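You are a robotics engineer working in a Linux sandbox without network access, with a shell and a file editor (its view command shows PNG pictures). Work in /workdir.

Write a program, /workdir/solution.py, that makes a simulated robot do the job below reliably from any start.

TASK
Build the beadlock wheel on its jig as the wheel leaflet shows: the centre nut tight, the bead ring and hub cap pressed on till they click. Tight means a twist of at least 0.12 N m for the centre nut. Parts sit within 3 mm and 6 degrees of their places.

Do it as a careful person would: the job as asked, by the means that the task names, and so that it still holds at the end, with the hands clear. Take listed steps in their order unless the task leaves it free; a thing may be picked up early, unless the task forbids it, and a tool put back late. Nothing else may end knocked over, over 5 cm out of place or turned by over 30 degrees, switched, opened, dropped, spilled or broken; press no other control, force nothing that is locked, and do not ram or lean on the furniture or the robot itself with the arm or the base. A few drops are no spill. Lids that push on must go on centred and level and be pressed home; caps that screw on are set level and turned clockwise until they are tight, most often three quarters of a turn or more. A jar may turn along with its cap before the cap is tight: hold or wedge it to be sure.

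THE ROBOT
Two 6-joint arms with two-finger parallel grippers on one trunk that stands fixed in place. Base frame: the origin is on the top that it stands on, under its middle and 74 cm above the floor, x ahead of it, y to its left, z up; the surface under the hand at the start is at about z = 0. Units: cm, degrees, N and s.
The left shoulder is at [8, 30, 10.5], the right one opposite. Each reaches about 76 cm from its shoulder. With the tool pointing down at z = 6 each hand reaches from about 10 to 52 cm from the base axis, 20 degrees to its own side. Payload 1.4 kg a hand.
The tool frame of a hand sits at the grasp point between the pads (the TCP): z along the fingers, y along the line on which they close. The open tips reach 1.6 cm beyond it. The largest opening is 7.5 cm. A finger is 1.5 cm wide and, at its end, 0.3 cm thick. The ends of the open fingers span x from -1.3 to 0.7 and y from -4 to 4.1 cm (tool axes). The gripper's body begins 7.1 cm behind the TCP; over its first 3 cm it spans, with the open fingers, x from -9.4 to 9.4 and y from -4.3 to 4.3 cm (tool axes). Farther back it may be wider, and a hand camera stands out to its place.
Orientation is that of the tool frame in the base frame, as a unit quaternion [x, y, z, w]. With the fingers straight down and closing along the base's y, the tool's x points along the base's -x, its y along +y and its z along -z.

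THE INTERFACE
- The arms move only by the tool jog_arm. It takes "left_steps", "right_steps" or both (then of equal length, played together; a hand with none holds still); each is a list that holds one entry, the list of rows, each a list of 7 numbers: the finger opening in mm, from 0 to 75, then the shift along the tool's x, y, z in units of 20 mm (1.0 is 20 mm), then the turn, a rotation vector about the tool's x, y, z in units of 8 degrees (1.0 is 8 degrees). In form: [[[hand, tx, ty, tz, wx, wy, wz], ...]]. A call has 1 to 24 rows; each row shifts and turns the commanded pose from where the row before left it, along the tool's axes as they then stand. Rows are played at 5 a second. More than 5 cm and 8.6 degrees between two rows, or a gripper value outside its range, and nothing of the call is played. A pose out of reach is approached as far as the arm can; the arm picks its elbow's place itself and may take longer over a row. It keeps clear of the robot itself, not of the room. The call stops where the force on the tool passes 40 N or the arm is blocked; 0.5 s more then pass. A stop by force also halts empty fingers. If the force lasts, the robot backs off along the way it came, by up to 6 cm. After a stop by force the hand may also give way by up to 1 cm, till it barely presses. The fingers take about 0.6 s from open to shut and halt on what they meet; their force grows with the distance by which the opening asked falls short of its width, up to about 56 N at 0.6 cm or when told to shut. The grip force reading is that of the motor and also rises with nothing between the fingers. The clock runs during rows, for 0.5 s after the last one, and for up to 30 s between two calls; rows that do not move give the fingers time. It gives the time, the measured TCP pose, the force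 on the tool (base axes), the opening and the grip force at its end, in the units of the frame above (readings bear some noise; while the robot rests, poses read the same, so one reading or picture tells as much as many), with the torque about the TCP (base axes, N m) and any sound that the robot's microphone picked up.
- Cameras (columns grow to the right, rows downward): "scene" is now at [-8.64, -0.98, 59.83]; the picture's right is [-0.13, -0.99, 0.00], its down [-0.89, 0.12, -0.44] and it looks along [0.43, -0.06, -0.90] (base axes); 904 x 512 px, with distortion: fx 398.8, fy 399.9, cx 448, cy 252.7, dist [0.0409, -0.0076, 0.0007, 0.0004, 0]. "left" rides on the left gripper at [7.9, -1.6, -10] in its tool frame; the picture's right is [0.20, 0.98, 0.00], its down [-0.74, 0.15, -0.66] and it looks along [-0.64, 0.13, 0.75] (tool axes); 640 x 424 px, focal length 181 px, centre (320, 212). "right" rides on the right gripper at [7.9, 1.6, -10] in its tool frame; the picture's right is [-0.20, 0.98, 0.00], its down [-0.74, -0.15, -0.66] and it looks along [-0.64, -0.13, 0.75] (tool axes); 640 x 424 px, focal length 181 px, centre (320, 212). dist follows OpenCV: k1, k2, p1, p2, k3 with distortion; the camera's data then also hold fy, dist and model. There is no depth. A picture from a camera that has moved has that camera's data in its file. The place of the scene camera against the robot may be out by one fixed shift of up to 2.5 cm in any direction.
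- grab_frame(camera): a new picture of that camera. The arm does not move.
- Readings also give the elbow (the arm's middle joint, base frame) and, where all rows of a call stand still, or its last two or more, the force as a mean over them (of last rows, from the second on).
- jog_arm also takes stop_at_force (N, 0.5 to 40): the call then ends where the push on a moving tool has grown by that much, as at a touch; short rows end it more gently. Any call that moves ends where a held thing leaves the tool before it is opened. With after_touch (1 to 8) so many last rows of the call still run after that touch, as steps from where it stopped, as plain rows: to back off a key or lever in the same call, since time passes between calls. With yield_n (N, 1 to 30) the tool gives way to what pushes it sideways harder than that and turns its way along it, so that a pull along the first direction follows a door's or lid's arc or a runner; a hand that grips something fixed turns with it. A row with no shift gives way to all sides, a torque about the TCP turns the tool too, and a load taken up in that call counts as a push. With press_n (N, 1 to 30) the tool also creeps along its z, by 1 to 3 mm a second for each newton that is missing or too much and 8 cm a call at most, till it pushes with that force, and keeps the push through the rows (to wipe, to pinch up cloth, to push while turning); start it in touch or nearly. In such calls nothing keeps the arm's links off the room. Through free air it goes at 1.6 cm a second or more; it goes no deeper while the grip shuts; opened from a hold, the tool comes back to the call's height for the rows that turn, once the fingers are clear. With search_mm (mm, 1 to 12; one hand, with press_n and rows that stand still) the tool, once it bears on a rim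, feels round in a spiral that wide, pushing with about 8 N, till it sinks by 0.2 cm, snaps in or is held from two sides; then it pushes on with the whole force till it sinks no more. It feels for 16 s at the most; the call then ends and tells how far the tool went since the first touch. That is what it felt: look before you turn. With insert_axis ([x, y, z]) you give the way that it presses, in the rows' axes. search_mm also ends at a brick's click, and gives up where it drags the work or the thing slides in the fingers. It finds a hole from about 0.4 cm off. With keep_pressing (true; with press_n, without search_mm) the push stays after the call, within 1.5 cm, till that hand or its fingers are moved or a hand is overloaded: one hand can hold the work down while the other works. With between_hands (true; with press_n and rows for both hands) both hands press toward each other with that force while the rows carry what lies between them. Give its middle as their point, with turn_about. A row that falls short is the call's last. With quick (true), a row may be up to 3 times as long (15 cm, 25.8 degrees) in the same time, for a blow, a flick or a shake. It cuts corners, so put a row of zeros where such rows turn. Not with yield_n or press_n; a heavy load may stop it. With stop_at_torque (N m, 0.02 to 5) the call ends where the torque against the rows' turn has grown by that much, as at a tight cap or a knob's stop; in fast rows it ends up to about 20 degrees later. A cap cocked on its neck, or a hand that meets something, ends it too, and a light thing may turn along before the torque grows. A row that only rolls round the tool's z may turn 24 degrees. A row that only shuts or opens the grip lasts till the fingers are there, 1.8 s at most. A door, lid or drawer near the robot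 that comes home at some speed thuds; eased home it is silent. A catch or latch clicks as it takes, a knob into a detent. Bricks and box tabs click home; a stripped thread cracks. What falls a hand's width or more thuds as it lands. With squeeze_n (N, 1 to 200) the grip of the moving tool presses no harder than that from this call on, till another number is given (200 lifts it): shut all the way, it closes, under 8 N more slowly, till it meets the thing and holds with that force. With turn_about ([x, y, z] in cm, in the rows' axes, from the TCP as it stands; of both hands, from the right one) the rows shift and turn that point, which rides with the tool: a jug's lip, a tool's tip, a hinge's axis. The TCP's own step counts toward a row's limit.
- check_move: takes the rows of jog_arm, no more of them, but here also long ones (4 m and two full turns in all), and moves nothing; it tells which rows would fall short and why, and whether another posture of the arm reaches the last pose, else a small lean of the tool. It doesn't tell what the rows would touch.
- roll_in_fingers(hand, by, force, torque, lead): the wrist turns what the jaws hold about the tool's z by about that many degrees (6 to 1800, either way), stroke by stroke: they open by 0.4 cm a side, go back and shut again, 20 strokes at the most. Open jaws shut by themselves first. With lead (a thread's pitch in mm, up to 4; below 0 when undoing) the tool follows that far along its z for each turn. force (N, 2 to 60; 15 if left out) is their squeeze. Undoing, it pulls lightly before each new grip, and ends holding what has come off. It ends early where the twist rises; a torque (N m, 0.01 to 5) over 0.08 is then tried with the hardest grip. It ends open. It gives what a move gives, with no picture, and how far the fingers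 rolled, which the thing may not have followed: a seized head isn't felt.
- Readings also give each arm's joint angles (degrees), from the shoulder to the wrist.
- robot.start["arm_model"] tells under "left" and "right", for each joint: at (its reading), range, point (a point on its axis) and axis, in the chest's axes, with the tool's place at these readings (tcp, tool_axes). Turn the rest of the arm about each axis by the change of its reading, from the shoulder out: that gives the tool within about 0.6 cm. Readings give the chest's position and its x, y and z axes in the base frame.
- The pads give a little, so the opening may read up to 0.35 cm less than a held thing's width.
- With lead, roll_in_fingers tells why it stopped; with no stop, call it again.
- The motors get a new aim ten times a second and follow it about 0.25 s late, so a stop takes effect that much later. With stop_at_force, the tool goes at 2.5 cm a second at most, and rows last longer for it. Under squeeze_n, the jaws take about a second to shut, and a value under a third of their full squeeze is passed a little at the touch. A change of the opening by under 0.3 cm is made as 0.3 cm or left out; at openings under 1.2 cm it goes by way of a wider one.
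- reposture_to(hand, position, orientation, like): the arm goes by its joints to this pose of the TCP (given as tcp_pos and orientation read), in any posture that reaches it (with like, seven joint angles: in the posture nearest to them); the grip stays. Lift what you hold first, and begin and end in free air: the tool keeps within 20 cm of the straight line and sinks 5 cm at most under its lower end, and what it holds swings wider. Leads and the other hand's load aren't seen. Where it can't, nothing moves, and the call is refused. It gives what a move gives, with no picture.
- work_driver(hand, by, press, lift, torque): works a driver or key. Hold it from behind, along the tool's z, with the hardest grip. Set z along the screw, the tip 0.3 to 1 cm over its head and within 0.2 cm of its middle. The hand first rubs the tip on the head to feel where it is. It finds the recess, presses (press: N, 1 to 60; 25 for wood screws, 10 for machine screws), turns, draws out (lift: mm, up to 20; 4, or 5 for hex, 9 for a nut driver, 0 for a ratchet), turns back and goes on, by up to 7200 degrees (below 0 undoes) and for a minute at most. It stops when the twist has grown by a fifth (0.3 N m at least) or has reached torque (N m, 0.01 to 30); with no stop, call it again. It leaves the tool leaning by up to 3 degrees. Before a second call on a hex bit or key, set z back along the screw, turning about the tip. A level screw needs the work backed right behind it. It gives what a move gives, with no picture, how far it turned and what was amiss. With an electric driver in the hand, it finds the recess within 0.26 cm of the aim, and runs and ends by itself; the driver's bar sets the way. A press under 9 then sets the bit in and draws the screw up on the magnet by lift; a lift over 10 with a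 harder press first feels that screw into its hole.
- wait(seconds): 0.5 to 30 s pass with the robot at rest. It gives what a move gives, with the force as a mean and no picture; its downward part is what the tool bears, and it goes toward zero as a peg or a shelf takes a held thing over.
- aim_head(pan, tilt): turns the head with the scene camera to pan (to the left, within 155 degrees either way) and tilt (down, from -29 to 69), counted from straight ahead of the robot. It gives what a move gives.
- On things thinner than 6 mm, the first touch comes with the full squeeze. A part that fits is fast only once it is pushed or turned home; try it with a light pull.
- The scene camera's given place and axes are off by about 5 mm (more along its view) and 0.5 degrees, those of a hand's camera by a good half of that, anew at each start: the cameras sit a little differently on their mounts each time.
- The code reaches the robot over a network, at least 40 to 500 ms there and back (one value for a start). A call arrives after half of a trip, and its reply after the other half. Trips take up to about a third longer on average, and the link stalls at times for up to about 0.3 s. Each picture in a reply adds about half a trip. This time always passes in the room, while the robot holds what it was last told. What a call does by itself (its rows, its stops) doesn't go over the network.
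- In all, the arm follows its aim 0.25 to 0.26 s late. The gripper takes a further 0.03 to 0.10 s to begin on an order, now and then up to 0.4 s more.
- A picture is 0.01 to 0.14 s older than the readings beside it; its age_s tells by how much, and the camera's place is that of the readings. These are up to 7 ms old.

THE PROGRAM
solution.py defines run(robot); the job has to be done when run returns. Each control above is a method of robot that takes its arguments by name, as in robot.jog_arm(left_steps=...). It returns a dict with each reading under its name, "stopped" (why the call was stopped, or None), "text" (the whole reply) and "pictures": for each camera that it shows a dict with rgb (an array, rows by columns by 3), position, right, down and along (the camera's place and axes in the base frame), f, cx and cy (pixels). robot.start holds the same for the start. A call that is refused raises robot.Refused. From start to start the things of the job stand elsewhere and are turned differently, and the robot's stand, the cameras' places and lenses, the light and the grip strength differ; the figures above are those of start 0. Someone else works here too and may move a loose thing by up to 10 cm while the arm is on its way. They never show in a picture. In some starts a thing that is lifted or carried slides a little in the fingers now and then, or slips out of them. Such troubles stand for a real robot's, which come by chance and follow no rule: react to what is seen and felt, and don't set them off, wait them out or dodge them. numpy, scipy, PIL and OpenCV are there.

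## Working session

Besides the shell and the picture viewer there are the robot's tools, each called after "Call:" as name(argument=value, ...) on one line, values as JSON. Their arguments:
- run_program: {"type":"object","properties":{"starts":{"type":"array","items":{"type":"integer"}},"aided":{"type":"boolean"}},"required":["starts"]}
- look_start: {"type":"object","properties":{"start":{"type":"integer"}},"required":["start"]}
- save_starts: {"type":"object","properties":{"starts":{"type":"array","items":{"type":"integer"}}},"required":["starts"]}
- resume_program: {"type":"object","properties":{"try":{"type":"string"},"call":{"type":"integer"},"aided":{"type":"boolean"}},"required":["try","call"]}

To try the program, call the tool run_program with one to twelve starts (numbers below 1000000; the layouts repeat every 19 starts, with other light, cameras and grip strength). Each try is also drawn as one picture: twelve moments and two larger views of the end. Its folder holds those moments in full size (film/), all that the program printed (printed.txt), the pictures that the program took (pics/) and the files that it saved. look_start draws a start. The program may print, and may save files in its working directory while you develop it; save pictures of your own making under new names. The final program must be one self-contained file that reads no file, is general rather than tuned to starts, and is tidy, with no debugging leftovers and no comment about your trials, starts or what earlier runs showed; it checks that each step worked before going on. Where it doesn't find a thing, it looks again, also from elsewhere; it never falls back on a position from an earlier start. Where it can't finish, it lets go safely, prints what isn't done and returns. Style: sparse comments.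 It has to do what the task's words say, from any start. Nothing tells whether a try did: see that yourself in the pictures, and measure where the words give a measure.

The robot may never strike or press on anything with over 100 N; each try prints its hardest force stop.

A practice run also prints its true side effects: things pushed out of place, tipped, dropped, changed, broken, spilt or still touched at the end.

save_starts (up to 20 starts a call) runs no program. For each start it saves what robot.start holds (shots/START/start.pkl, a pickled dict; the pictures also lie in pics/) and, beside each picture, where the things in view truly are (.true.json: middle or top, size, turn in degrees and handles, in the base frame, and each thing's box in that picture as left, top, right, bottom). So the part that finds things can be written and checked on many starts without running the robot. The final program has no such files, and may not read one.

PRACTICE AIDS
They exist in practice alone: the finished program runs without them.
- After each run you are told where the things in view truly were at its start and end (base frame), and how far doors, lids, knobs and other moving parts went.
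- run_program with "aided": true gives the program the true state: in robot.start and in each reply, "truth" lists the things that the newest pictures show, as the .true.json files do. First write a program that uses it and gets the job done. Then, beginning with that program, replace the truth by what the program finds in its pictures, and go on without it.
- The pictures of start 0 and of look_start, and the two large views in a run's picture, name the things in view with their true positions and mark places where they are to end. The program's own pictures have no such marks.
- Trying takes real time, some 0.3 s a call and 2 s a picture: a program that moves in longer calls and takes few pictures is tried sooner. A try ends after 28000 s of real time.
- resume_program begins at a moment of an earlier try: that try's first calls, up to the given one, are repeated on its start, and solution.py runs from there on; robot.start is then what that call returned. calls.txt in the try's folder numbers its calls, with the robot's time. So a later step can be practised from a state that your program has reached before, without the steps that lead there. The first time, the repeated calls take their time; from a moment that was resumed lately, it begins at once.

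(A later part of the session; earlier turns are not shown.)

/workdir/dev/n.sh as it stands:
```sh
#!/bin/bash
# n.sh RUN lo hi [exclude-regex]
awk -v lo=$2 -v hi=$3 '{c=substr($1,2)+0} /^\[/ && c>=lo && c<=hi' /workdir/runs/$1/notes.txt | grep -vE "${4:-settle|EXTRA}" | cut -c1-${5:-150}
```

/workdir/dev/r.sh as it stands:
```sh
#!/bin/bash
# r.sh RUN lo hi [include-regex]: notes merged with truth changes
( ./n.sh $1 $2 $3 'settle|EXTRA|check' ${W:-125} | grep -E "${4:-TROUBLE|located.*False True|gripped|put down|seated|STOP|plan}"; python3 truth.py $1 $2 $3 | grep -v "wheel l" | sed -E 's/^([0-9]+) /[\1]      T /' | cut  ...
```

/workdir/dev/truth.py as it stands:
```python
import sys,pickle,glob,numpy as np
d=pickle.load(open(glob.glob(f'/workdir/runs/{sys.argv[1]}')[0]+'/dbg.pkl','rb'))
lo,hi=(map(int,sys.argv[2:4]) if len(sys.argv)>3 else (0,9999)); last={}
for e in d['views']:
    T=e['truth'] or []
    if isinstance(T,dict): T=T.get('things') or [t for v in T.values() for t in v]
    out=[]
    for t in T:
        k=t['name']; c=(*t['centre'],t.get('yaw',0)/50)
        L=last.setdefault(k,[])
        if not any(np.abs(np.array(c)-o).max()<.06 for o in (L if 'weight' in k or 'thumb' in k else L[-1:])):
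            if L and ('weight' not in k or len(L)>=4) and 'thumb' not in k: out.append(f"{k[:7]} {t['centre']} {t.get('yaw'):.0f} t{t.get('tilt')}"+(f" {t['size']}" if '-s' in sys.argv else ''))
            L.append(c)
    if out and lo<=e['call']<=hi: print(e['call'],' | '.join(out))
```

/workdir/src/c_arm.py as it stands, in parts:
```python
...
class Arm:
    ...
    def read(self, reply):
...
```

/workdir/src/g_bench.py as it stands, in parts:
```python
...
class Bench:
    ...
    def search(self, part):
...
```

Call:
run_program(starts=[58,61,62,63,64,65,66,67,68,69,73,75], aided=true)

```text
start 58: the program ran to its end; ended at 824 s after 389 calls; force stops 0; side effects: none; picture: runs/048_start58/film.png
truly, at the start (base frame, cm): rear rim half middle [44.6, -46.6, 3.3], turned -96.0 degrees; brass weight middle [37.4, -42.9, 1.1], turned -75.0 degrees; brass weight middle [28.6, -27.7, 1.1], turned -169.0 degrees; brass weight middle [33.1, -45.4, 1.1], turned 6.0 degrees; brass weight middle [32.9, -24.8, 1.1], turned 17.0 degrees; inner ring middle [11.8, -10.4, 1.3], turned 78.0 degrees; crawler tyre middle [38.9, -15.1, 2.0], turned -93.0 degrees; front rim half middle [14.5, -53.4, 1.0], turned 60.0 degrees; bead ring middle [26.2, -48.7, 0.5], turned -144.0 degrees; centre nut middle [42.7, -36.6, 0.5], turned 167.0 degrees; hub cap middle [38.8, -39.4, 0.6], turned 13.0 degrees; output gear middle [37.2, 30.4, 0.9], turned -90.0 degrees; gearbox cover middle [41.7, 12.4, 1.7], turned -90.0 degrees; gearbox leaflet middle [63.1, 13.4, 13.3], turned -90.0 degrees; thumb nut middle [42.2, 1.9, 0.6], turned -90.0 degrees; thumb nut middle [42.2, -3.1, 0.6], turned -90.0 degrees
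truly, at the end (base frame, cm): crawler tyre middle [29.3, -36.0, 4.5], turned -91.0 degrees; front rim half middle [29.2, -36.0, 6.1], turned 95.0 degrees; bead ring middle [29.2, -36.0, 7.0], turned -113.0 degrees; centre nut middle [29.2, -36.1, 7.6], turned 161.0 degrees; hub cap middle [29.2, -36.1, 8.9], turned -16.0 degrees; output gear middle [37.2, 30.4, 0.9], turned -90.0 degrees; gearbox cover middle [41.7, 12.4, 1.7], turned -90.0 degrees; scrap tray middle [30.2, -2.1, 1.1], turned -90.0 degrees; thumb nut middle [42.2, -3.1, 0.6], turned -90.0 degrees; thumb nut middle [42.2, 1.9, 0.6], turned -90.0 degrees; wheel leaflet middle [60.3, -41.2, 13.3], turned -90.0 degrees; gearbox leaflet middle [63.1, 13.4, 13.3], turned -90.0 degrees
The wheel is built.
calls 389 pics 62 cpu 78

start 61: the program ran to its end; ended at 1038 s after 457 calls; force stops 0; side effects: none; picture: runs/048_start61/film.png
truly, at the start (base frame, cm): rear rim half middle [16.8, -18.3, 3.3], turned -143.0 degrees; brass weight middle [36.7, -10.8, 1.1], turned 14.0 degrees; brass weight middle [41.0, -13.5, 1.1], turned -80.0 degrees; brass weight middle [29.3, 7.8, 1.1], turned -10.0 degrees; brass weight middle [22.4, 8.5, 1.1], turned -174.0 degrees; inner ring middle [4.7, 10.9, 1.3], turned -80.0 degrees; crawler tyre middle [39.0, 4.3, 2.0], turned -173.0 degrees; front rim half middle [22.3, -31.4, 1.0], turned 86.0 degrees; bead ring middle [33.7, 20.1, 0.5], turned 139.0 degrees; centre nut middle [29.6, -17.8, 0.5], turned 65.0 degrees; hub cap middle [32.4, -13.6, 0.6], turned 43.0 degrees; thumb nut middle [37.2, 31.9, 0.6], turned -90.0 degrees; thumb nut middle [37.2, 36.9, 0.6], turned -90.0 degrees; scrap tray middle [25.2, 32.9, 1.1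], turned -90.0 degrees; gearbox cover middle [36.7, 47.4, 1.7], turned -90.0 degrees; gearbox leaflet middle [58.1, 48.4, 13.3], turned -90.0 degrees
truly, at the end (base frame, cm): rear rim half middle [24.2, -1.1, 5.5], turned -89.0 degrees; brass weight middle [23.2, -2.2, 4.0], turned 13.0 degrees; inner ring middle [24.2, -1.1, 3.8], turned -123.0 degrees; crawler tyre middle [24.2, -1.2, 4.5], turned 159.0 degrees; front rim half middle [24.2, -1.1, 6.1], turned 59.0 degrees; bead ring middle [24.2, -1.1, 6.9], turned 109.0 degrees; centre nut middle [24.2, -1.1, 7.6], turned 43.0 degrees; hub cap middle [24.2, -1.1, 8.8], turned 59.0 degrees; scrap tray middle [25.2, 32.9, 1.1], turned -90.0 degrees; thumb nut middle [37.2, 31.9, 0.6], turned -90.0 degrees; thumb nut middle [37.2, 36.9, 0.6], turned -90.0 degrees; gearbox cover middle [36.7, 47.4, 1.7], turned -90.0 degrees; gearbox leaflet middle [58.1, 48.4, 13.3], turned -90.0 degrees; output gear middle [32.2, 65.4, 0.9], turned -90.0 degrees; wheel leaflet middle [57.3, -5.9, 13.3], turned -90.0 degrees
The wheel is built.
calls 457 pics 73 cpu 97

start 62: the simulator could not run this start; take another

start 63: the program ran to its end; ended at 1303 s after 720 calls; force stops 0; side effects: none; picture: runs/048_start63/film.png
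truly, at the start (base frame, cm): rear rim half middle [18.5, 16.5, 3.3], turned 40.0 degrees; brass weight middle [31.4, -1.3, 1.1], turned -33.0 degrees; brass weight middle [19.6, -8.9, 1.1], turned 163.0 degrees; brass weight middle [13.5, -13.0, 1.1], turned -103.0 degrees; brass weight middle [6.1, -15.3, 1.1], turned -5.0 degrees; inner ring middle [37.9, 24.4, 1.3], turned -14.0 degrees; crawler tyre middle [35.9, 12.6, 2.0], turned 91.0 degrees; front rim half middle [41.4, -1.5, 1.0], turned 3.0 degrees; bead ring middle [33.9, -16.1, 0.5], turned -107.0 degrees; centre nut middle [19.5, 8.7, 0.5], turned 55.0 degrees; hub cap middle [14.3, -1.0, 0.6], turned -112.0 degrees; thumb nut middle [37.2, 31.9, 0.6], turned -90.0 degrees; thumb nut middle [37.2, 36.9, 0.6], turned -90.0 degrees; scrap tray middle [25.2, 32.9, 1.1], turned -90.0 degrees; gearbox cover middle [36.7, 47.4, 1.7], turned -90.0 degrees; gearbox leaflet middle [58.1, 48.4, 13.3], turned -90.0 degrees
truly, at the end (base frame, cm): rear rim half middle [24.2, -1.1, 5.5], turned 0.0 degrees; brass weight middle [25.2, -0.1, 4.0], turned 4.0 degrees; brass weight middle [23.1, -2.2, 4.0], turned -57.0 degrees; inner ring middle [24.2, -1.2, 3.8], turned -59.0 degrees; crawler tyre middle [24.2, -1.2, 4.5], turned 58.0 degrees; front rim half middle [24.2, -1.2, 6.1], turned 27.0 degrees; bead ring middle [24.2, -1.2, 7.0], turned -79.0 degrees; centre nut middle [24.2, -1.1, 7.6], turned -12.0 degrees; hub cap middle [24.2, -1.1, 8.8], turned 112.0 degrees; scrap tray middle [25.2, 32.9, 1.1], turned -90.0 degrees; thumb nut middle [37.2, 31.9, 0.6], turned -90.0 degrees; thumb nut middle [37.2, 36.9, 0.6], turned -90.0 degrees; gearbox cover middle [36.7, 47.4, 1.7], turned -90.0 degrees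; gearbox leaflet middle [58.1, 48.4, 13.3], turned -90.0 degrees; output gear middle [32.2, 65.4, 0.9], turned -90.0 degrees
Trouble: right hand out of reach, approached as far as the arm can.
Trouble: the wheel is not as it was left.
The wheel is built.
calls 720 pics 79 cpu 111

start 64: the program ran to its end; ended at 1127 s after 446 calls; force stops 0; side effects: none; picture: runs/048_start64/film.png
truly, at the start (base frame, cm): rear rim half middle [15.0, 2.8, 3.3], turned 175.0 degrees; brass weight middle [14.9, 13.7, 1.1], turned 70.0 degrees; brass weight middle [31.9, -14.2, 1.1], turned 148.0 degrees; brass weight middle [41.2, -23.2, 1.1], turned 163.0 degrees; brass weight middle [29.9, -7.2, 1.1], turned -114.0 degrees; inner ring middle [37.8, 8.5, 1.3], turned -155.0 degrees; crawler tyre middle [40.0, 21.3, 2.0], turned 10.0 degrees; front rim half middle [48.1, 6.2, 1.0], turned -150.0 degrees; bead ring middle [44.9, -7.5, 0.5], turned 125.0 degrees; centre nut middle [19.2, -12.3, 0.5], turned 93.0 degrees; hub cap middle [25.8, -22.3, 0.6], turned 49.0 degrees; thumb nut middle [42.2, 36.9, 0.6], turned -90.0 degrees; thumb nut middle [42.2, 41.9, 0.6], turned -90.0 degrees; scrap tray middle [30.2, 37.9, 1.1], turned -90.0 degrees; gearbox cover middle [41.7, 52.4, 1.7], turned -90.0 degrees; gearbox leaflet middle [63.1, 53.4, 13.3], turned -90.0 degrees
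truly, at the end (base frame, cm): brass weight middle [30.2, 4.9, 4.0], turned 162.0 degrees; brass weight middle [28.1, 2.8, 4.0], turned -112.0 degrees; inner ring middle [29.1, 3.9, 3.8], turned -174.0 degrees; crawler tyre middle [29.2, 3.9, 4.5], turned 4.0 degrees; front rim half middle [29.1, 3.9, 6.1], turned -176.0 degrees; bead ring middle [29.1, 3.9, 6.9], turned 136.0 degrees; centre nut middle [29.2, 3.9, 7.6], turned 37.0 degrees; hub cap middle [29.2, 3.9, 8.8], turned 123.0 degrees; scrap tray middle [30.2, 37.9, 1.1], turned -90.0 degrees; thumb nut middle [42.2, 36.9, 0.6], turned -90.0 degrees; gearbox cover middle [41.7, 52.4, 1.7], turned -90.0 degrees
The wheel is built.
calls 446 pics 75 cpu 106

start 65: the program ran to its end; ended at 1139 s after 451 calls; force stops 0; side effects: none; picture: runs/048_start65/film.png
truly, at the start (base frame, cm): rear rim half middle [25.9, 24.2, 3.3], turned -49.0 degrees; brass weight middle [50.3, 2.9, 1.1], turned 28.0 degrees; brass weight middle [12.2, -0.4, 1.1], turned 123.0 degrees; brass weight middle [33.8, -5.5, 1.1], turned 169.0 degrees; brass weight middle [48.6, -17.3, 1.1], turned -1.0 degrees; inner ring middle [15.4, 9.5, 1.3], turned 115.0 degrees; crawler tyre middle [38.4, 23.8, 2.0], turned 180.0 degrees; front rim half middle [30.2, 12.1, 1.0], turned 12.0 degrees; bead ring middle [32.4, -24.0, 0.5], turned 144.0 degrees; centre nut middle [19.4, -3.3, 0.5], turned -57.0 degrees; hub cap middle [18.5, 0.7, 0.6], turned 24.0 degrees; thumb nut middle [42.2, 36.9, 0.6], turned -90.0 degrees; scrap tray middle [30.2, 37.9, 1.1], turned -90.0 degrees; thumb nut middle [42.2, 41.9, 0.6], turned -90.0 degrees; gearbox cover middle [41.7, 52.4, 1.7], turned -90.0 degrees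; gearbox leaflet middle [63.1, 53.4, 13.3], turned -90.0 degrees
truly, at the end (base frame, cm): brass weight middle [28.1, 2.8, 4.0], turned 173.0 degrees; brass weight middle [30.2, 4.9, 4.0], turned 27.0 degrees; inner ring middle [29.2, 3.8, 3.8], turned 113.0 degrees; crawler tyre middle [29.2, 3.8, 4.5], turned 176.0 degrees; front rim half middle [29.2, 3.9, 6.1], turned -3.0 degrees; bead ring middle [29.2, 3.9, 6.9], turned -173.0 degrees; centre nut middle [29.2, 3.9, 7.6], turned 23.0 degrees; hub cap middle [29.2, 3.9, 8.8], turned 38.0 degrees; scrap tray middle [30.2, 37.9, 1.1], turned -90.0 degrees; thumb nut middle [42.2, 36.9, 0.6], turned -90.0 degrees; gearbox cover middle [41.7, 52.4, 1.7], turned -90.0 degrees
The wheel is built.
calls 451 pics 74 cpu 98

start 66: the program ran to its end; ended at 1029 s after 440 calls; force stops 0; side effects: none; picture: runs/048_start66/film.png
truly, at the start (base frame, cm): rear rim half middle [26.0, -10.9, 3.3], turned 85.0 degrees; brass weight middle [17.5, -2.9, 1.1], turned -66.0 degrees; brass weight middle [23.4, -23.3, 1.1], turned -5.0 degrees; brass weight middle [44.3, 3.2, 1.1], turned -98.0 degrees; brass weight middle [27.0, -24.3, 1.1], turned 167.0 degrees; inner ring middle [14.8, 3.2, 1.3], turned 135.0 degrees; crawler tyre middle [43.7, 23.2, 2.0], turned 51.0 degrees; front rim half middle [44.9, -20.3, 1.0], turned -36.0 degrees; bead ring middle [17.2, 16.8, 0.5], turned -4.0 degrees; centre nut middle [39.3, -12.3, 0.5], turned 58.0 degrees; hub cap middle [47.8, -8.9, 0.6], turned 109.0 degrees; thumb nut middle [42.2, 36.9, 0.6], turned -90.0 degrees; thumb nut middle [42.2, 41.9, 0.6], turned -90.0 degrees; scrap tray middle [30.2, 37.9, 1.1], turned -90.0 degrees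; gearbox cover middle [41.7, 52.4, 1.7], turned -90.0 degrees; gearbox leaflet middle [63.1, 53.4, 13.3], turned -90.0 degrees
truly, at the end (base frame, cm): rear rim half middle [29.2, 3.9, 5.5], turned 90.0 degrees; brass weight middle [28.1, 2.8, 4.0], turned -60.0 degrees; brass weight middle [30.2, 4.9, 4.0], turned -117.0 degrees; inner ring middle [29.1, 3.9, 3.8], turned 166.0 degrees; crawler tyre middle [29.1, 3.9, 4.5], turned 20.0 degrees; front rim half middle [29.2, 3.9, 6.1], turned 26.0 degrees; bead ring middle [29.2, 3.9, 7.0], turned -49.0 degrees; centre nut middle [29.2, 3.9, 7.6], turned 81.0 degrees; hub cap middle [29.2, 3.9, 8.8], turned 137.0 degrees; scrap tray middle [30.2, 37.9, 1.1], turned -90.0 degrees; thumb nut middle [42.2, 36.9, 0.6], turned -90.0 degrees; thumb nut middle [42.2, 41.9, 0.6], turned -90.0 degrees; gearbox cover middle [41.7, 52.4, 1.7], turned -90.0 degrees
The wheel is built.
calls 440 pics 73 cpu 98

start 67: the simulator could not run this start; take another

start 68: the program ran to its end; ended at 978 s after 428 calls; force stops 0; side effects: none; picture: runs/048_start68/film.png
truly, at the start (base frame, cm): rear rim half middle [2.9, -11.2, 3.3], turned -38.0 degrees; brass weight middle [15.5, 5.9, 1.1], turned 169.0 degrees; brass weight middle [39.7, -6.4, 1.1], turned -10.0 degrees; brass weight middle [33.5, -8.2, 1.1], turned 178.0 degrees; brass weight middle [28.0, -37.1, 1.1], turned -58.0 degrees; inner ring middle [24.1, 10.1, 1.3], turned -120.0 degrees; crawler tyre middle [37.2, 4.4, 2.0], turned -156.0 degrees; front rim half middle [33.2, -14.4, 1.0], turned -98.0 degrees; bead ring middle [23.6, -0.8, 0.5], turned -49.0 degrees; centre nut middle [24.7, -22.6, 0.5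], turned -111.0 degrees; hub cap middle [43.8, -13.6, 0.6], turned 124.0 degrees; thumb nut middle [37.2, 26.9, 0.6], turned -90.0 degrees; gearbox cover middle [36.7, 37.4, 1.7], turned -90.0 degrees; thumb nut middle [37.2, 21.9, 0.6], turned -90.0 degrees; scrap tray middle [25.2, 22.9, 1.1], turned -90.0 degrees; gearbox leaflet middle [58.1, 38.4, 13.3], turned -90.0 degrees
truly, at the end (base frame, cm): brass weight middle [25.3, -10.1, 4.0], turned 175.0 degrees; inner ring middle [24.2, -11.1, 3.8], turned -136.0 degrees; crawler tyre middle [24.2, -11.1, 4.5], turned -169.0 degrees; front rim half middle [24.2, -11.1, 6.1], turned -158.0 degrees; bead ring middle [24.2, -11.1, 7.0], turned -65.0 degrees; centre nut middle [24.2, -11.1, 7.6], turned -71.0 degrees; hub cap middle [24.2, -11.1, 8.8], turned 94.0 degrees; scrap tray middle [25.2, 22.9, 1.1], turned -90.0 degrees; gearbox cover middle [36.7, 37.4, 1.7], turned -90.0 degrees; thumb nut middle [37.2, 26.9, 0.6], turned -90.0 degrees; thumb nut middle [37.2, 21.9, 0.6], turned -90.0 degrees; output gear middle [32.2, 55.4, 0.9], turned -90.0 degrees; gearbox leaflet middle [58.1, 38.4, 13.3], turned -90.0 degrees; wheel leaflet middle [58.1, -12.1, 13.3], turned -90.0 degrees
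The wheel is built.
calls 428 pics 63 cpu 83

start 69: the program ran to its end; ended at 910 s after 424 calls; force stops 0; side effects: none; picture: runs/048_start69/film.png
truly, at the start (base frame, cm): rear rim half middle [17.2, -18.3, 3.3], turned 27.0 degrees; brass weight middle [18.9, -25.8, 1.1], turned -71.0 degrees; brass weight middle [27.4, -26.7, 1.1], turned 169.0 degrees; brass weight middle [42.0, -3.9, 1.1], turned -126.0 degrees; brass weight middle [47.8, -17.7, 1.1], turned -126.0 degrees; inner ring middle [18.9, 13.0, 1.3], turned 108.0 degrees; crawler tyre middle [39.4, 12.8, 2.0], turned 46.0 degrees; front rim half middle [16.1, 0.2, 1.0], turned 161.0 degrees; bead ring middle [29.9, -20.6, 0.5], turned -155.0 degrees; centre nut middle [26.6, 8.1, 0.5], turned 136.0 degrees; hub cap middle [33.8, -34.0, 0.6], turned -155.0 degrees; thumb nut middle [42.2, 31.9, 0.6], turned -90.0 degrees; thumb nut middle [42.2, 26.9, 0.6], turned -90.0 degrees; scrap tray middle [30.2, 27.9, 1.1], turned -90.0 degrees; gearbox cover middle [41.7, 42.4, 1.7], turned -90.0 degrees; gearbox leaflet middle [63.1, 43.4, 13.3], turned -90.0 degrees
truly, at the end (base frame, cm): rear rim half middle [29.2, -6.1, 5.5], turned 90.0 degrees; brass weight middle [28.1, -5.0, 4.0], turned -55.0 degrees; brass weight middle [30.2, -5.1, 4.0], turned -160.0 degrees; brass weight middle [28.1, -7.1, 4.0], turned -125.0 degrees; brass weight middle [30.2, -7.2, 4.0], turned 113.0 degrees; inner ring middle [29.1, -6.1, 3.8], turned 60.0 degrees; crawler tyre middle [29.2, -6.2, 4.5], turned 57.0 degrees; front rim half middle [29.1, -6.1, 6.1], turned 127.0 degrees; bead ring middle [29.1, -6.1, 7.0], turned -142.0 degrees; centre nut middle [29.2,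 -6.1, 7.6], turned 86.0 degrees; hub cap middle [29.2, -6.1, 8.9], turned -157.0 degrees; scrap tray middle [30.2, 27.9, 1.1], turned -90.0 degrees; thumb nut middle [42.2, 31.9, 0.6], turned -90.0 degrees; thumb nut middle [42.2, 26.9, 0.6], turned -90.0 degrees; gearbox cover middle [41.7, 42.4, 1.7], turned -90.0 degrees; output gear middle [37.2, 60.4, 0.9], turned -90.0 degrees
The wheel is built.
calls 424 pics 73 cpu 97

start 73: the simulator could not run this start; take another

start 75: the program ran to its end; ended at 1032 s after 493 calls; force stops 0; side effects: none; picture: runs/048_start75/film.png
truly, at the start (base frame, cm): rear rim half middle [44.2, -5.6, 3.3], turned 178.0 degrees; brass weight middle [26.3, -5.4, 1.1], turned -78.0 degrees; brass weight middle [24.5, -21.8, 1.1], turned -61.0 degrees; brass weight middle [33.1, -11.0, 1.1], turned 66.0 degrees; brass weight middle [31.9, -14.7, 1.1], turned -130.0 degrees; inner ring middle [29.0, 22.7, 1.3], turned -88.0 degrees; crawler tyre middle [40.6, 9.2, 2.0], turned 135.0 degrees; front rim half middle [20.6, 14.1, 1.0], turned 36.0 degrees; bead ring middle [15.0, -9.4, 0.5], turned 2.0 degrees; centre nut middle [9.0, -1.8, 0.5], turned -74.0 degrees; hub cap middle [36.5, -19.9, 0.6], turned -103.0 degrees; thumb nut middle [42.2, 36.9, 0.6], turned -90.0 degrees; scrap tray middle [30.2, 37.9, 1.1], turned -90.0 degrees; thumb nut middle [42.2, 41.9, 0.6], turned -90.0 degrees; gearbox cover middle [41.7, 52.4, 1.7], turned -90.0 degrees; gearbox leaflet middle [63.1, 53.4, 13.3], turned -90.0 degrees
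truly, at the end (base frame, cm): rear rim half middle [29.2, 3.9, 5.5], turned 179.0 degrees; brass weight middle [30.2, 5.0, 4.0], turned 84.0 degrees; inner ring middle [29.1, 3.9, 3.8], turned -105.0 degrees; crawler tyre middle [29.1, 3.9, 4.5], turned 101.0 degrees; front rim half middle [29.2, 4.0, 6.1], turned -26.0 degrees; bead ring middle [29.2, 4.0, 7.0], turned 51.0 degrees; centre nut middle [29.7, 5.2, 7.7], turned 145.0 degrees; hub cap middle [36.5, -19.9, 0.6], turned -103.0 degrees; scrap tray middle [30.2, 37.9, 1.1], turned -90.0 degrees; thumb nut middle [42.2, 36.9, 0.6], turned -90.0 degrees; gearbox cover middle [41.7, 52.4, 1.7], turned -90.0 degrees
Trouble: stopped in row 6 (left hand): the held thing left the tool; the commanded pose is now the measured one.
Trouble: the tyre slid in the fingers.
Trouble: the centre nut is not between the fingers.
Trouble: the centre nut is not between the fingers.
Trouble: the centre nut is not between the fingers.
Trouble: the centre nut is not between the fingers.
Trouble: the centre nut is not between the fingers.
Trouble: the centre nut is not between the fingers.
Trouble: the centre nut is not between the fingers.
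Trouble: the centre nut is not between the fingers.
Trouble: the centre nut is not between the fingers.
Not done: tighten the centre nut, fit the hub cap, press the hub cap home.
calls 493 pics 87 cpu 137
```

```bash
cd /workdir/dev; ls ../runs/048_start62 ../runs/048_start67 2>&1 | head; c=$(grep "== fit the centre" ../runs/048_start75/notes.txt | head -1 | sed -E 's/\[([0-9]+).*/\1/'); W=170 ./r.sh 048_start75 $c $((c+45)) 'TROUBLE|gripped|put down|located|plan|track centre|STOP|RESYNC|grip |work|seated|wheel' | head -40; echo; grep -E "=====|TROUBLE|STOP" ../runs/048_start63/notes.txt | cut -c1-190 | tail -14
```

```text
../runs/048_start62:
pics
printed.txt
solution.py

../runs/048_start67:
pics
printed.txt
solution.py
[316] plan centre nut left True 7.07 pitch 16.00 [80. 39. 81. 79. 88. 13.]
[318] track centre nut [0.03 0.1 0. ] [0. 0. 0.] 0.52 0.52 17
[318] T bead ri [29.1, 3.8, 7.0] 45 t0
[324] plan centre nut left True 6.42 pitch 16.00 [80. 39. 81. 79. 88. 13.]
[329] gripped 1.95 25.40 [-0.37 -1.46 0.98]
[330] grip [-0.4 0.4 -0.1] [-0. 0. -0.] 0.51 1.95
[330] T centre [8.9, -1.8, 0.5] -69 t0
[334] grip [-0.4 0.1 -0.3] [-0. -0. 0.] 0.38 1.95
[334] wheel [-1. -0.27 0.71] -1.47 0.53
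[334] T centre [29.3, 3.8, 9.9] 49 t0
[337] work 0 1.36 -> [-1. -0.8 7.7] [1.3 1.7 4.8] 1.95
[338] work 0.17 0.77 -> [-1.4 -1.5 7.8] [ 1.6 -0.6 3.3] 1.95
[339] work 0.34 0.78 -> [-1.7 -2.6 7.5] [ 0.6 -1.4 3.2] 1.95
[340] work 0.51 0.75 -> [-0.3 -3.7 7.6] [0. 0.3 2.3] 1.95
[342] grip [ 0.1 -0.1 0.1] [-0. -0. -0.] 0.43 1.95
[342] wheel [-0.55 -0.09 0.66] -1.47 0.58
[342] T centre [29.2, 3.4, 9.9] 49 t1
[347] work 0 1.59 -> [-0.5 0.4 6.5] [1.1 0.3 2. ] 1.95
[348] work 0 0.65 -> [-0.8 -0.3 6.4] [1.4 1.6 6.2] 1.95
[349] work 0.17 0.64 -> [-0.5 -1.1 6.4] [-0.7 -0.2 3.3] 1.95
[350] work 0.34 0.64 -> [-0.6 -2.2 6.4] [-0.7 -0.5 2.2] 1.95
[351] work 0.51 0.64 -> [ 0.4 -5.3 4. ] [ 0.9 -2.8 1.6] 1.95

[231] ===== again
[367] ===== fit the inner ring
[391] ===== fit the tyre
[417] ===== fit the front rim half
[446] TROUBLE the wheel is not as it was left
[455] ===== again
[488] ===== fit the bead ring
[509] ===== press the bead ring home
[522] ===== fit the centre nut
[547] ===== tighten the centre nut
[635] STOP stopped in row 21 (right hand): the torque grew by the amount asked; the commanded pose is now the measured one [24.38 -0.61  9.22] [-0.5 -0.7 -0.1] [-0.03 -0.03 -0.02] 1.96
[658] ===== fit the hub cap
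[702] ===== press the hub cap home
[713] ===== end
```

```bash
cd /workdir/dev; cat ../runs/048_start62/printed.txt | head; ls ../runs/048_start62/pics | tail -2;  ls ../runs/048_start67/pics | tail -2; ls ../runs/048_start73/pics | tail -2; ls -la --time-style=full-iso ../runs/048_start{62,67,73}/pics | grep png | awk '{print $7,$9}' | tail -1;  W=170 ./r.sh 048_start75 351 385 'TROUBLE|gripped|put down|located|plan|track centre|STOP|RESYNC|grip |work|seated|wheel|====' | head -30; cat tiles.py; python3 tiles.py 048_start75 316 380
```

```text
063_right.json
063_right.png
061_right.json
061_right.png
060_right.json
060_right.png
00:00:00.000000000 060_right.png
[351] work 0.51 0.64 -> [ 0.4 -5.3 4. ] [ 0.9 -2.8 1.6] 1.95
[357] seated centre nut [0.6 0.6 0.1] [-0.3 -0. 0. ] 0.10 0.06
[357] ===== tighten the centre nut
[357] T brass w [28.2, 2.9, 4.0] -73 t0 | brass w [30.3, 5.0, 4.0] 83 t0 | brass w [28.2, 5.0, 4.0] -41 t0 | inner r [29.2, 3.9, 3.8] -105 t0 | crawler [29.2, 3.9, 4
[359] wheel [-0.26 0.31 0.43] -1.47 0.42
[366] TROUBLE the centre nut is not between the fingers
[371] ===== again
[374] wheel [-0.68 0.29 0.39] -1.47 0.49
[374] T brass w [28.1, 2.9, 4.0] -74 t0 | brass w [30.2, 5.0, 4.0] 83 t0 | brass w [28.1, 5.0, 4.0] -42 t0 | inner r [29.1, 3.9, 3.8] -105 t0 | front r [29.1, 3.9, 6
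[380] TROUBLE the centre nut is not between the fingers
[385] ===== again
import sys,pickle,cv2,numpy as np,glob
d=pickle.load(open(glob.glob(f'/workdir/runs/{sys.argv[1]}')[0]+'/dbg.pkl','rb'))
lo,hi=map(int,sys.argv[2:4]); key=sys.argv[4] if len(sys.argv)>4 else ''
ims=[cv2.imdecode(t[2],1) for t in d['tiles'] if lo<=t[0]<=hi and key in t[1]][:25]; c=min(5,len(ims))
while len(ims)%c: ims.append(ims[0]*0)
cv2.imwrite('/workdir/v/a.png',np.vstack([np.hstack(ims[i:i+c]) for i in range(0,len(ims),c)]))
```

View /workdir/v/a.png

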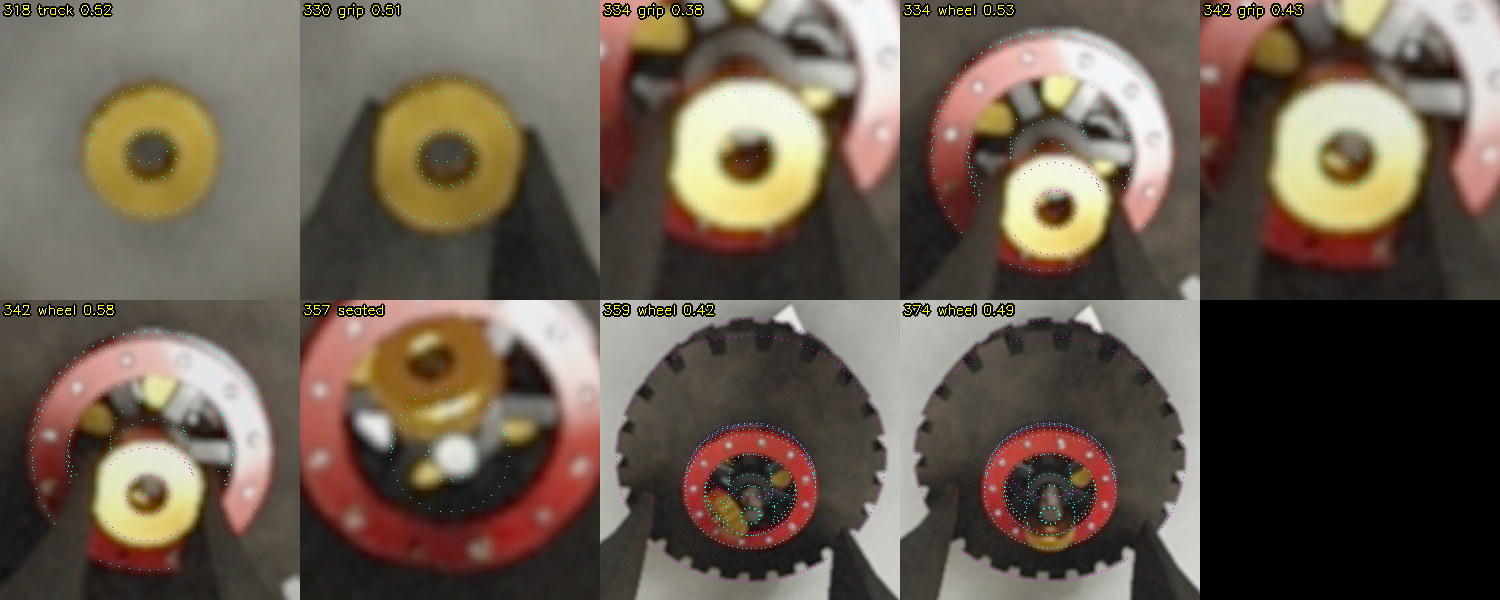

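```bash
cd /workdir/dev; cat > work.py <<'E'
import glob,re,sys
for f in sorted(sum((glob.glob(f'/workdir/runs/{p}/notes.txt') for p in sys.argv[2:]),[])):
    k=None; out=[]
    for l in open(f):
        m=re.search(r'\] plan (\w+).* (left|right) .*pitch (\d+)',l)
        if m: k=m[1]; how=m[2][0]+m[3]
        if k!=sys.argv[1]: continue
        if '] gripped' in l: out.append(how)
        m=re.search(r'work ([\d.]+) \S+ -> \[(.*?)\] \[(.*?)\]',l)
        if m: out.append(f"{m[1].lstrip('0')}({','.join(m[2].split())};{m[3].split()[2]})")
        if '] seated' in l: out.append('S'+'/'.join(l.split()[-2:]))
    if out: print(f.split('/')[-2].replace('_start',' '),*out)
E
python3 work.py centre '03[5-9]*' '04[25678]*'; cat > t2.py <<'E'
import cv2,glob,numpy as np
ims=[]
for s in (62,67,73):
    ims.append(np.vstack([cv2.resize(cv2.imread(f),(480,318)) for f in sorted(glob.glob(f'/workdir/runs/048_start{s}/pics/*.png'))[-2:]]))
cv2.imwrite('/workdir/v/a.png',np.hstack(ims))
E
python3 t2.py
```

```text
035 19 r8 (0.6,0.2,2.6;-1.2) (0.9,0.4,-1.4;1.9) S0.39/0.32
035 21 l0 (-0.1,0.3,3.3;-0.4) (-0.5,0.5,-0.2;2.3) S0.42/0.37
035 22 l0 (0.4,0.5,2.7;-0.4) (-0.5,0.4,0.4;3.6) S0.39/0.33
035 29 l8 (-0.7,-0.5,5.1;-0.1) (-0.8,-0.4,-0.4;2.) S0.45/0.38
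036 20 r0 (-0.1,0.5,1.8;0.3) (-0.3,-0.2,-1.;2.9) S0.40/0.33
036 25 l8 (-0.3,-0.6,0.7;-0.1) (0.2,-0.7,-0.4;3.4) S0.32/0.27
036 30 r0 (-0.4,0.5,3.7;-0.3) (-0.3,0.,-0.6;4.4) S0.35/0.30
036 32 r0 (-0.4,-0.3,3.;0.2) (-0.6,-0.7,-0.2;3.3) S0.38/0.32
036 35 r8 (0.9,0.9,1.1;0.7) (0.9,1.1,-0.9;2.2) S0.34/0.28
036 37 r32 (1.7,2.6,4.3;-0.4) (2.,2.9,-1.;1.2) S0.31/0.28
037 23 r0 (0.5,-0.8,2.7;0.1) (0.3,-0.5,-1.4;3.7) S0.37/0.32
037 24 r0 (0.3,0.,3.9;-0.6) (0.,0.1,-0.1;4.) S0.35/0.30
037 26 l8 (0.7,-0.7,3.8;-0.3) (0.7,-0.5,-1.5;1.2) S0.39/0.32
037 27 l0 (-0.7,-0.2,1.8;-0.1) (-0.6,-0.3,-0.9;1.9) S0.37/0.32
037 31 r0 (-0.,-0.2,1.4;0.) (0.5,0.2,0.;5.2) S0.28/0.22
037 33 l0 (-0.5,1.,2.9;-0.5) (-0.8,1.1,-2.;1.4) S0.41/0.35
037 34 r8 (1.,0.6,2.9;0.3) (1.,0.8,2.6;4.) S0.18/0.14
037 36 l0 (0.3,0.3,2.5;0.6) (0.1,-0.1,-0.7;3.1) S0.44/0.37
039 38 r8 (-0.,-0.,1.6;0.1) (-0.,-0.7,-0.4;1.6) S0.29/0.24
039 40 l0 (-1.,-0.1,4.2;-0.1) (-1.1,-0.1,2.1;3.8) S0.47/0.40
039 41 l0 (-0.3,0.7,2.4;-0.3) (0.3,0.1,-1.1;3.4) S0.38/0.32
039 47 r8 (0.,-0.1,0.7;0.) (-0.1,-0.4,0.3;2.3) S0.34/0.28
039 53 r8 (0.1,-0.5,1.1;-0.7) (0.3,-0.4,-3.9;0.1) S0.56/0.49
042 42 r0 r9 r0 (0.2,0.4,0.9;-0.1) (0.4,0.1,-1.5;2.2) S0.39/0.33
042 43 r0 l0 (0.5,0.3,6.1;0.7) (0.2,0.2,-2.4;2.4) S0.40/0.35
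042 45 l8 l1 l8 (-0.,-0.3,3.6;0.8) (-0.7,-0.1,0.3;2.7) S0.41/0.33
042 48 l8
045 54 r8
045 55 l0 (0.5,0.3,-0.2;-0.3) (0.6,0.2,-0.4;2.2) S0.47/0.40
045 56 l16 r8 (0.9,0.9,3.1;0.1) (1.,1.4,-1.2;1.8) S0.39/0.31
045 57 r8 l0 (-0.7,0.6,0.9;0.6) (-0.4,0.3,-0.6;3.8) S0.51/0.45
045 59 l0 (0.2,0.1,2.1;0.4) (0.4,0.2,0.;4.3) S0.54/0.48
047 54 l39 l0 (0.2,-0.3,2.3;-0.3) (0.1,-0.1,-0.;3.3) S0.46/0.41
048 58 r0 (-0.4,0.5,2.7;0.2) (-0.2,0.2,-0.2;3.7) S0.49/0.42
048 61 r0 (0.6,-0.1,3.3;-0.9) (0.7,0.3,-0.8;4.8) S0.46/0.40
048 63 r0 (0.3,0.2,4.;0.1) (0.1,0.3,-0.5;5.1) S0.43/0.36
048 64 l8 (0.9,-0.3,4.1;0.) (1.,-0.5,-1.5;3.) S0.38/0.31
048 65 l0 (-0.5,-0.1,3.5;-1.) (-0.3,0.1,-1.;3.7) S0.24/0.20
048 66 r8 (-0.2,0.4,2.3;-0.5) (-0.1,0.1,0.;2.3) S0.33/0.26
048 68 r0 (-0.1,0.3,4.3;0.3) (0.5,0.4,-0.1;3.9) S0.38/0.33
048 69 r0 (0.,0.3,3.;0.5) (0.3,0.1,-0.7;0.5) S0.48/0.42
048 75 l16 (-1.,-0.8,7.7;4.8) .17(-1.4,-1.5,7.8;3.3) .34(-1.7,-2.6,7.5;3.2) .51(-0.3,-3.7,7.6;2.3) (-0.5,0.4,6.5;2.) (-0.8,-0.3,6.4;6.2) .17(-0.5,-1.1,6.4;3.3) .34(-0.6,-2.2,6.4;2.2) .51(0.4,-5.3,4.;1.6) S0.10/0.06
```

View /workdir/v/a.png

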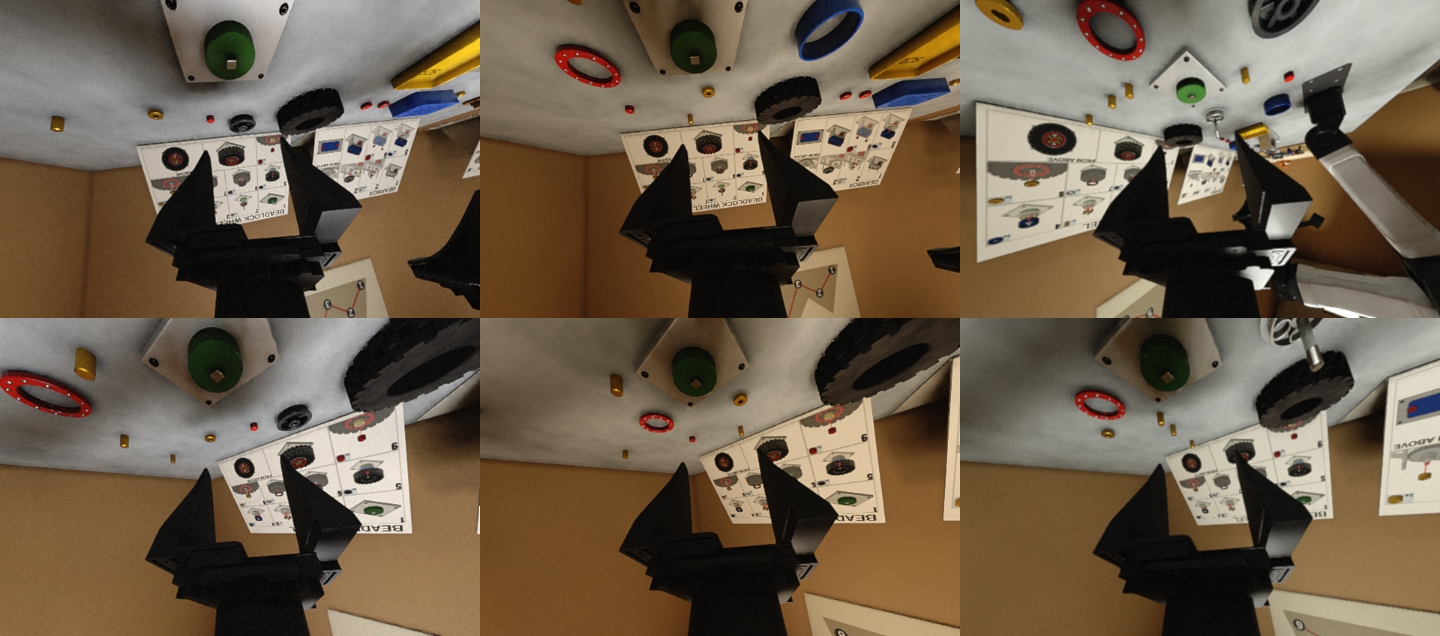

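```bash
cd /workdir/dev; for k in hub brass rear inner tyre front bead; do python3 work.py $k '03[5-9]*' '04[25678]*' > /tmp/w.txt; echo "== $k: $(grep -o ' S[-0-9]' /tmp/w.txt | wc -l) lowest scores $(grep -oE 'S[-0-9./]+' /tmp/w.txt | sort | head -6 | tr '\n' ' ')"; sed -E 's/ ([lr][0-9]+ )/\n\1/g' /tmp/w.txt | grep '\.17(' | cut -c1-250 | head -12; python3 - <<'E'
import re,numpy as np
v=[np.hypot(float(a),float(b)) for a,b in re.findall(r'\(([-\d.]+),([-\d.]+),[-\d.;]+\) S',open('/tmp/w.txt').read())]
print('final lateral',np.sort(v)[-6:].round(1),'median',np.median(v).round(1))
E
done
```

```text
== hub: 36 lowest scores S0.08/0.07 S0.12/0.11 S0.13/0.12 S0.14/0.12 S0.18/0.15 S0.20/0.16 
l0 (0.1,-0.1,1.8;-0.3) .17(-0.1,-0.5,-0.1;1.9) S0.48/0.40
r0 (0.,-0.2,4.2;1.4) .17(-1.1,-0.2,1.;0.5) (-0.8,-0.2,0.7;4.3) S0.42/0.32
r8 (0.3,-0.1,3.5;1.2) .17(0.6,1.9,-0.9;-0.9) S0.20/0.18
r16 r0 (0.5,0.3,3.2;3.3) .17(-0.2,-0.1,3.4;3.7) .34(-0.2,-0.3,3.2;2.4) .51(-0.9,-0.9,3.;3.8) S0.50/0.44
l39 l0 (0.5,-0.6,4.6;5.3) .17(-0.6,-1.,4.8;3.4) .34(-0.7,-0.8,4.8;3.1) .51(-2.,-1.9,4.6;3.2) (0.3,-0.6,4.5;4.9) .17(-0.,-0.4,4.6;3.6) .34(0.4,-0.4,4.6;4.5) .51(-0.8,-0.6,4.6;2.8) (0.5,-0.7,4.9;4.7) .17(-0.7,-0.7,4.8;5.1) .34(-0.4,-0.2,4.8;2.8) .51(-0
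l0 (-0.2,-0.4,3.9;2.6) .17(-0.5,-0.7,3.9;2.8) .34(-0.2,-0.5,3.8;3.5) .51(-1.3,-1.6,4.2;1.) (0.4,-0.6,3.8;5.) .17(-0.2,-0.5,4.;4.2) .34(-0.7,-0.7,4.1;2.5) .51(-0.1,-0.6,4.;3.1) (-0.1,0.1,3.8;3.2) .17(-0.7,-0.5,3.7;4.) .34(-0.9,-0.1,3.6;2.4) .51(-0.8,-
l0 (-0.4,0.3,4.8;4.1) .17(-1.2,0.1,5.2;3.1) .34(-0.9,0.7,4.8;3.3) .51(-1.3,0.5,5.1;2.2) (-0.6,-0.8,4.8;5.3) .17(-0.9,-0.3,4.8;3.4) .34(-0.4,-0.1,4.9;3.8) .51(-0.8,-0.1,5.1;2.6) (0.,0.4,4.9;5.1) .17(-0.5,0.3,4.9;2.9) .34(-0.6,0.5,4.8;2.6) .51(-0.9,0.4
l0 (0.3,0.2,5.;5.1) .17(-0.6,-0.1,5.2;3.2) .34(-1.4,-0.8,4.9;4.6) .51(-1.6,-0.5,5.;4.) (-0.2,0.4,4.8;5.2) .17(-0.8,0.3,5.;4.2) .34(-0.7,-0.1,5.;4.4) .51(-1.7,-0.7,5.;4.) (-0.1,0.3,4.9;4.1) .17(-1.4,1.2,5.1;4.3) .34(-2.1,0.3,5.1;3.4) .51(-1.1,0.2,5.4;
l0 (-0.5,0.9,4.5;6.5) .17(-1.3,0.1,4.8;4.3) .34(-1.1,-0.,4.6;3.4) .51(-2.3,-0.8,4.9;1.9) (0.5,0.,4.6;5.9) .17(-1.1,0.,4.8;4.1) .34(-1.2,0.3,4.8;2.5) .51(-1.7,-0.1,4.9;3.7) (0.1,0.2,4.6;6.2) .17(-1.3,-0.,4.9;3.4) .34(-1.,0.2,4.8;4.4) .51(-2.6,-0.,4.9;
l0 (0.1,-0.2,4.3;5.2) .17(-0.6,-0.1,4.7;3.4) .34(0.1,-0.1,4.9;3.1) .51(-1.,-1.2,4.4;2.8) (0.4,-0.8,4.;7.4) .17(-0.4,-0.5,4.2;2.6) .34(-0.2,-0.2,4.3;5.1) .51(-0.3,0.1,4.3;4.3) (-1.1,0.1,4.7;3.2) .17(-1.8,-0.,4.3;3.5) .34(-1.7,0.3,4.4;4.4) .51(-2.1,0.8
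l0 l0 (0.3,0.1,2.5;-0.3) .17(0.5,0.3,-0.1;2.4) S0.47/0.39
r16 (-0.2,0.3,2.3;1.3) .17(-0.3,0.3,-1.;2.) S0.55/0.48
final lateral [1.1 1.2 1.2 1.3 1.9 2. ] median 0.7
== brass: 180 lowest scores S0.09/0.02 S0.09/0.03 S0.09/0.06 S0.09/0.06 S0.09/0.07 S0.12/0.04 
r16 (0.4,-0.2,7.8;3.) .17(1.2,0.6,3.5;-0.5) (1.,1.1,-1.3;4.1) S0.13/0.08
r32 (-0.1,0.7,7.5;1.8) .17(-0.9,1.7,7.3;1.1) .34(-0.5,0.1,-0.1;0.2) (0.,0.6,-1.;3.7) S0.44/0.39
r8 (0.9,-0.,8.1;2.) .17(0.6,0.6,2.3;0.2) (0.6,1.2,-1.;2.3) S0.16/0.08
r0 (0.6,0.3,9.5;5.9) .17(0.5,0.4,9.6;2.5) .34(0.2,0.9,9.6;1.8) .51(0.8,0.6,9.7;1.7) (0.4,0.7,9.4;5.8) .17(-0.,0.8,9.7;1.9) .34(-0.3,0.6,9.7;2.3) .51(-0.1,0.8,9.5;1.3) (0.6,0.2,5.1;-0.2) (0.2,-0.1,1.5;3.6) S0.15/0.12
r0 (-0.4,0.1,7.;2.1) .17(-1.6,-0.,0.7;-0.7) (0.2,-0.5,-0.3;1.6) S0.34/0.25
r8 (0.4,0.1,3.5;0.1) .17(0.2,0.3,0.6;0.9) S0.22/0.13
r0 (0.5,-0.3,9.6;4.5) .17(0.9,-0.7,9.8;1.8) .34(-0.7,0.7,5.5;-0.4) (-0.1,0.4,0.7;2.3) S0.09/0.03
r16 (0.5,-0.3,8.;4.4) .17(0.8,1.2,2.;-0.4) (1.1,1.,-0.9;2.4) S0.23/0.14
r32 (-0.3,1.,9.5;2.5) .17(-2.1,1.4,9.6;1.1) .34(-1.6,2.2,9.5;2.2) .51(-0.1,1.8,4.8;0.6) (1.,0.4,0.7;1.9) S0.35/0.27
l0 (0.5,0.4,6.9;0.1) .17(0.3,0.1,2.;0.4) (0.2,-0.2,-0.5;1.6) S0.27/0.21
final lateral [1.1 1.2 1.3 1.5 1.5 1.8] median 0.5
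== rear: 46 lowest scores S0.18/0.08 S0.20/0.08 S0.21/0.11 S0.22/0.12 S0.22/0.14 S0.22/0.16 
l0 (-0.5,-0.4,2.9;2.3) .17(-0.6,-0.4,3.;1.5) .34(-0.7,-0.4,3.;2.4) .51(-0.8,-0.5,2.7;2.9) S0.25/0.22
final lateral [0.9 0.9 0.9 0.9 1.2 1.4] median 0.4
== inner: 44 lowest scores S0.18/0.13 S0.31/0.17 S0.31/0.19 S0.31/0.21 S0.33/0.22 S0.33/0.25 
l8 l8 (-0.8,0.9,12.1;2.7) .17(-0.2,-0.4,4.8;0.6) (-0.6,-0.5,-0.4;4.9) S0.36/0.22
l0 (1.2,-1.,13.8;3.4) .17(0.1,0.5,8.1;-0.5) (-0.2,0.5,0.9;5.1) S0.37/0.25
final lateral [0.8 0.8 0.9 0.9 0.9 0.9] median 0.4
== tyre: 45 lowest scores S0.15/0.15 S0.19/0.19 S0.23/0.22 S0.24/0.24 S0.25/0.25 S0.25/0.25 
l0 (-0.6,0.3,24.;0.4) .17(-0.2,-0.2,18.4;-1.2) (-1.1,0.8,5.1;-0.5) (-0.7,-0.,-0.1;3.6) S0.30/0.30
l0 (0.3,0.1,19.2;-0.7) (1.1,-0.9,16.8;4.7) .17(1.4,-0.8,16.7;2.6) .34(1.8,-1.1,17.;2.) .51(2.4,-1.5,16.7;2.7) S0.15/0.15
r0 (0.3,0.3,24.1;2.4) .17(0.3,-0.1,18.1;-0.5) (-0.6,-0.,7.4;-0.9) (-0.2,0.4,0.;3.1) S0.32/0.31
final lateral [0.7 0.8 0.8 0.9 1.  2.8] median 0.4
== front: 44 lowest scores S0.07/0.07 S0.08/0.08 S0.10/0.10 S0.11/0.11 S0.13/0.13 S0.13/0.13 
r8 r8 (-0.4,-0.,28.6;0.5) (0.5,-0.1,16.2;-1.) (-0.1,0.8,7.2;0.6) .17(0.1,0.7,1.9;-0.6) (-0.2,0.8,-0.2;1.6) S0.10/0.10
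r24 (0.1,0.,38.6;5.2) .17(1.2,3.6,38.7;1.9) .34(1.9,4.1,38.8;2.6) .51(0.3,2.8,38.9;2.4) (0.3,1.,30.;-0.1) (-0.2,1.2,22.5;2.3) .17(-0.2,1.4,19.;-0.6) (-0.,1.,10.5;0.9) .17(-0.1,1.5,8.3;1.6) .34(0.4,2.5,7.3;3.1) .51(-0.6,2.4,7.1;3.5) S0.18/0.18
r8 (0.4,-0.6,35.1;5.6) .17(-0.2,-0.3,34.8;3.1) .34(-0.8,-0.3,34.9;2.6) .51(-1.1,-0.7,34.8;3.5) (1.1,-0.,35.1;3.1) .17(0.5,0.1,34.8;3.1) .34(0.2,0.4,34.8;3.9) .51(-0.5,0.7,34.9;3.2)
l16 (0.1,-0.4,37.5;6.6) .17(0.4,-0.5,37.6;2.9) .34(-0.1,-0.6,37.8;3.8) .51(0.8,-2.1,37.9;2.2) (-0.8,0.7,30.6;0.8) (-0.7,0.7,18.9;-0.4) (-1.,0.4,7.8;-0.4) (-1.,0.1,3.3;5.7) S0.15/0.15
final lateral [1.3 1.3 1.3 1.4 1.9 2.5] median 0.7
== bead: 46 lowest scores S0.01/0.00 S0.35/0.30 S0.36/0.29 S0.36/0.30 S0.40/0.35 S0.42/0.36 
r0 (0.5,-0.3,3.7;4.5) .17(0.5,-0.6,4.;3.) .34(-0.3,-0.4,3.6;4.2) .51(-0.1,0.,3.9;2.3) (0.3,0.3,3.5;4.3) .17(-0.4,-0.2,3.6;2.7) .34(-0.1,-0.2,3.7;2.4) .51(-1.2,0.4,3.6;3.1)
final lateral [1.2 1.2 1.3 1.3 2.2 2.6] median 0.7
```

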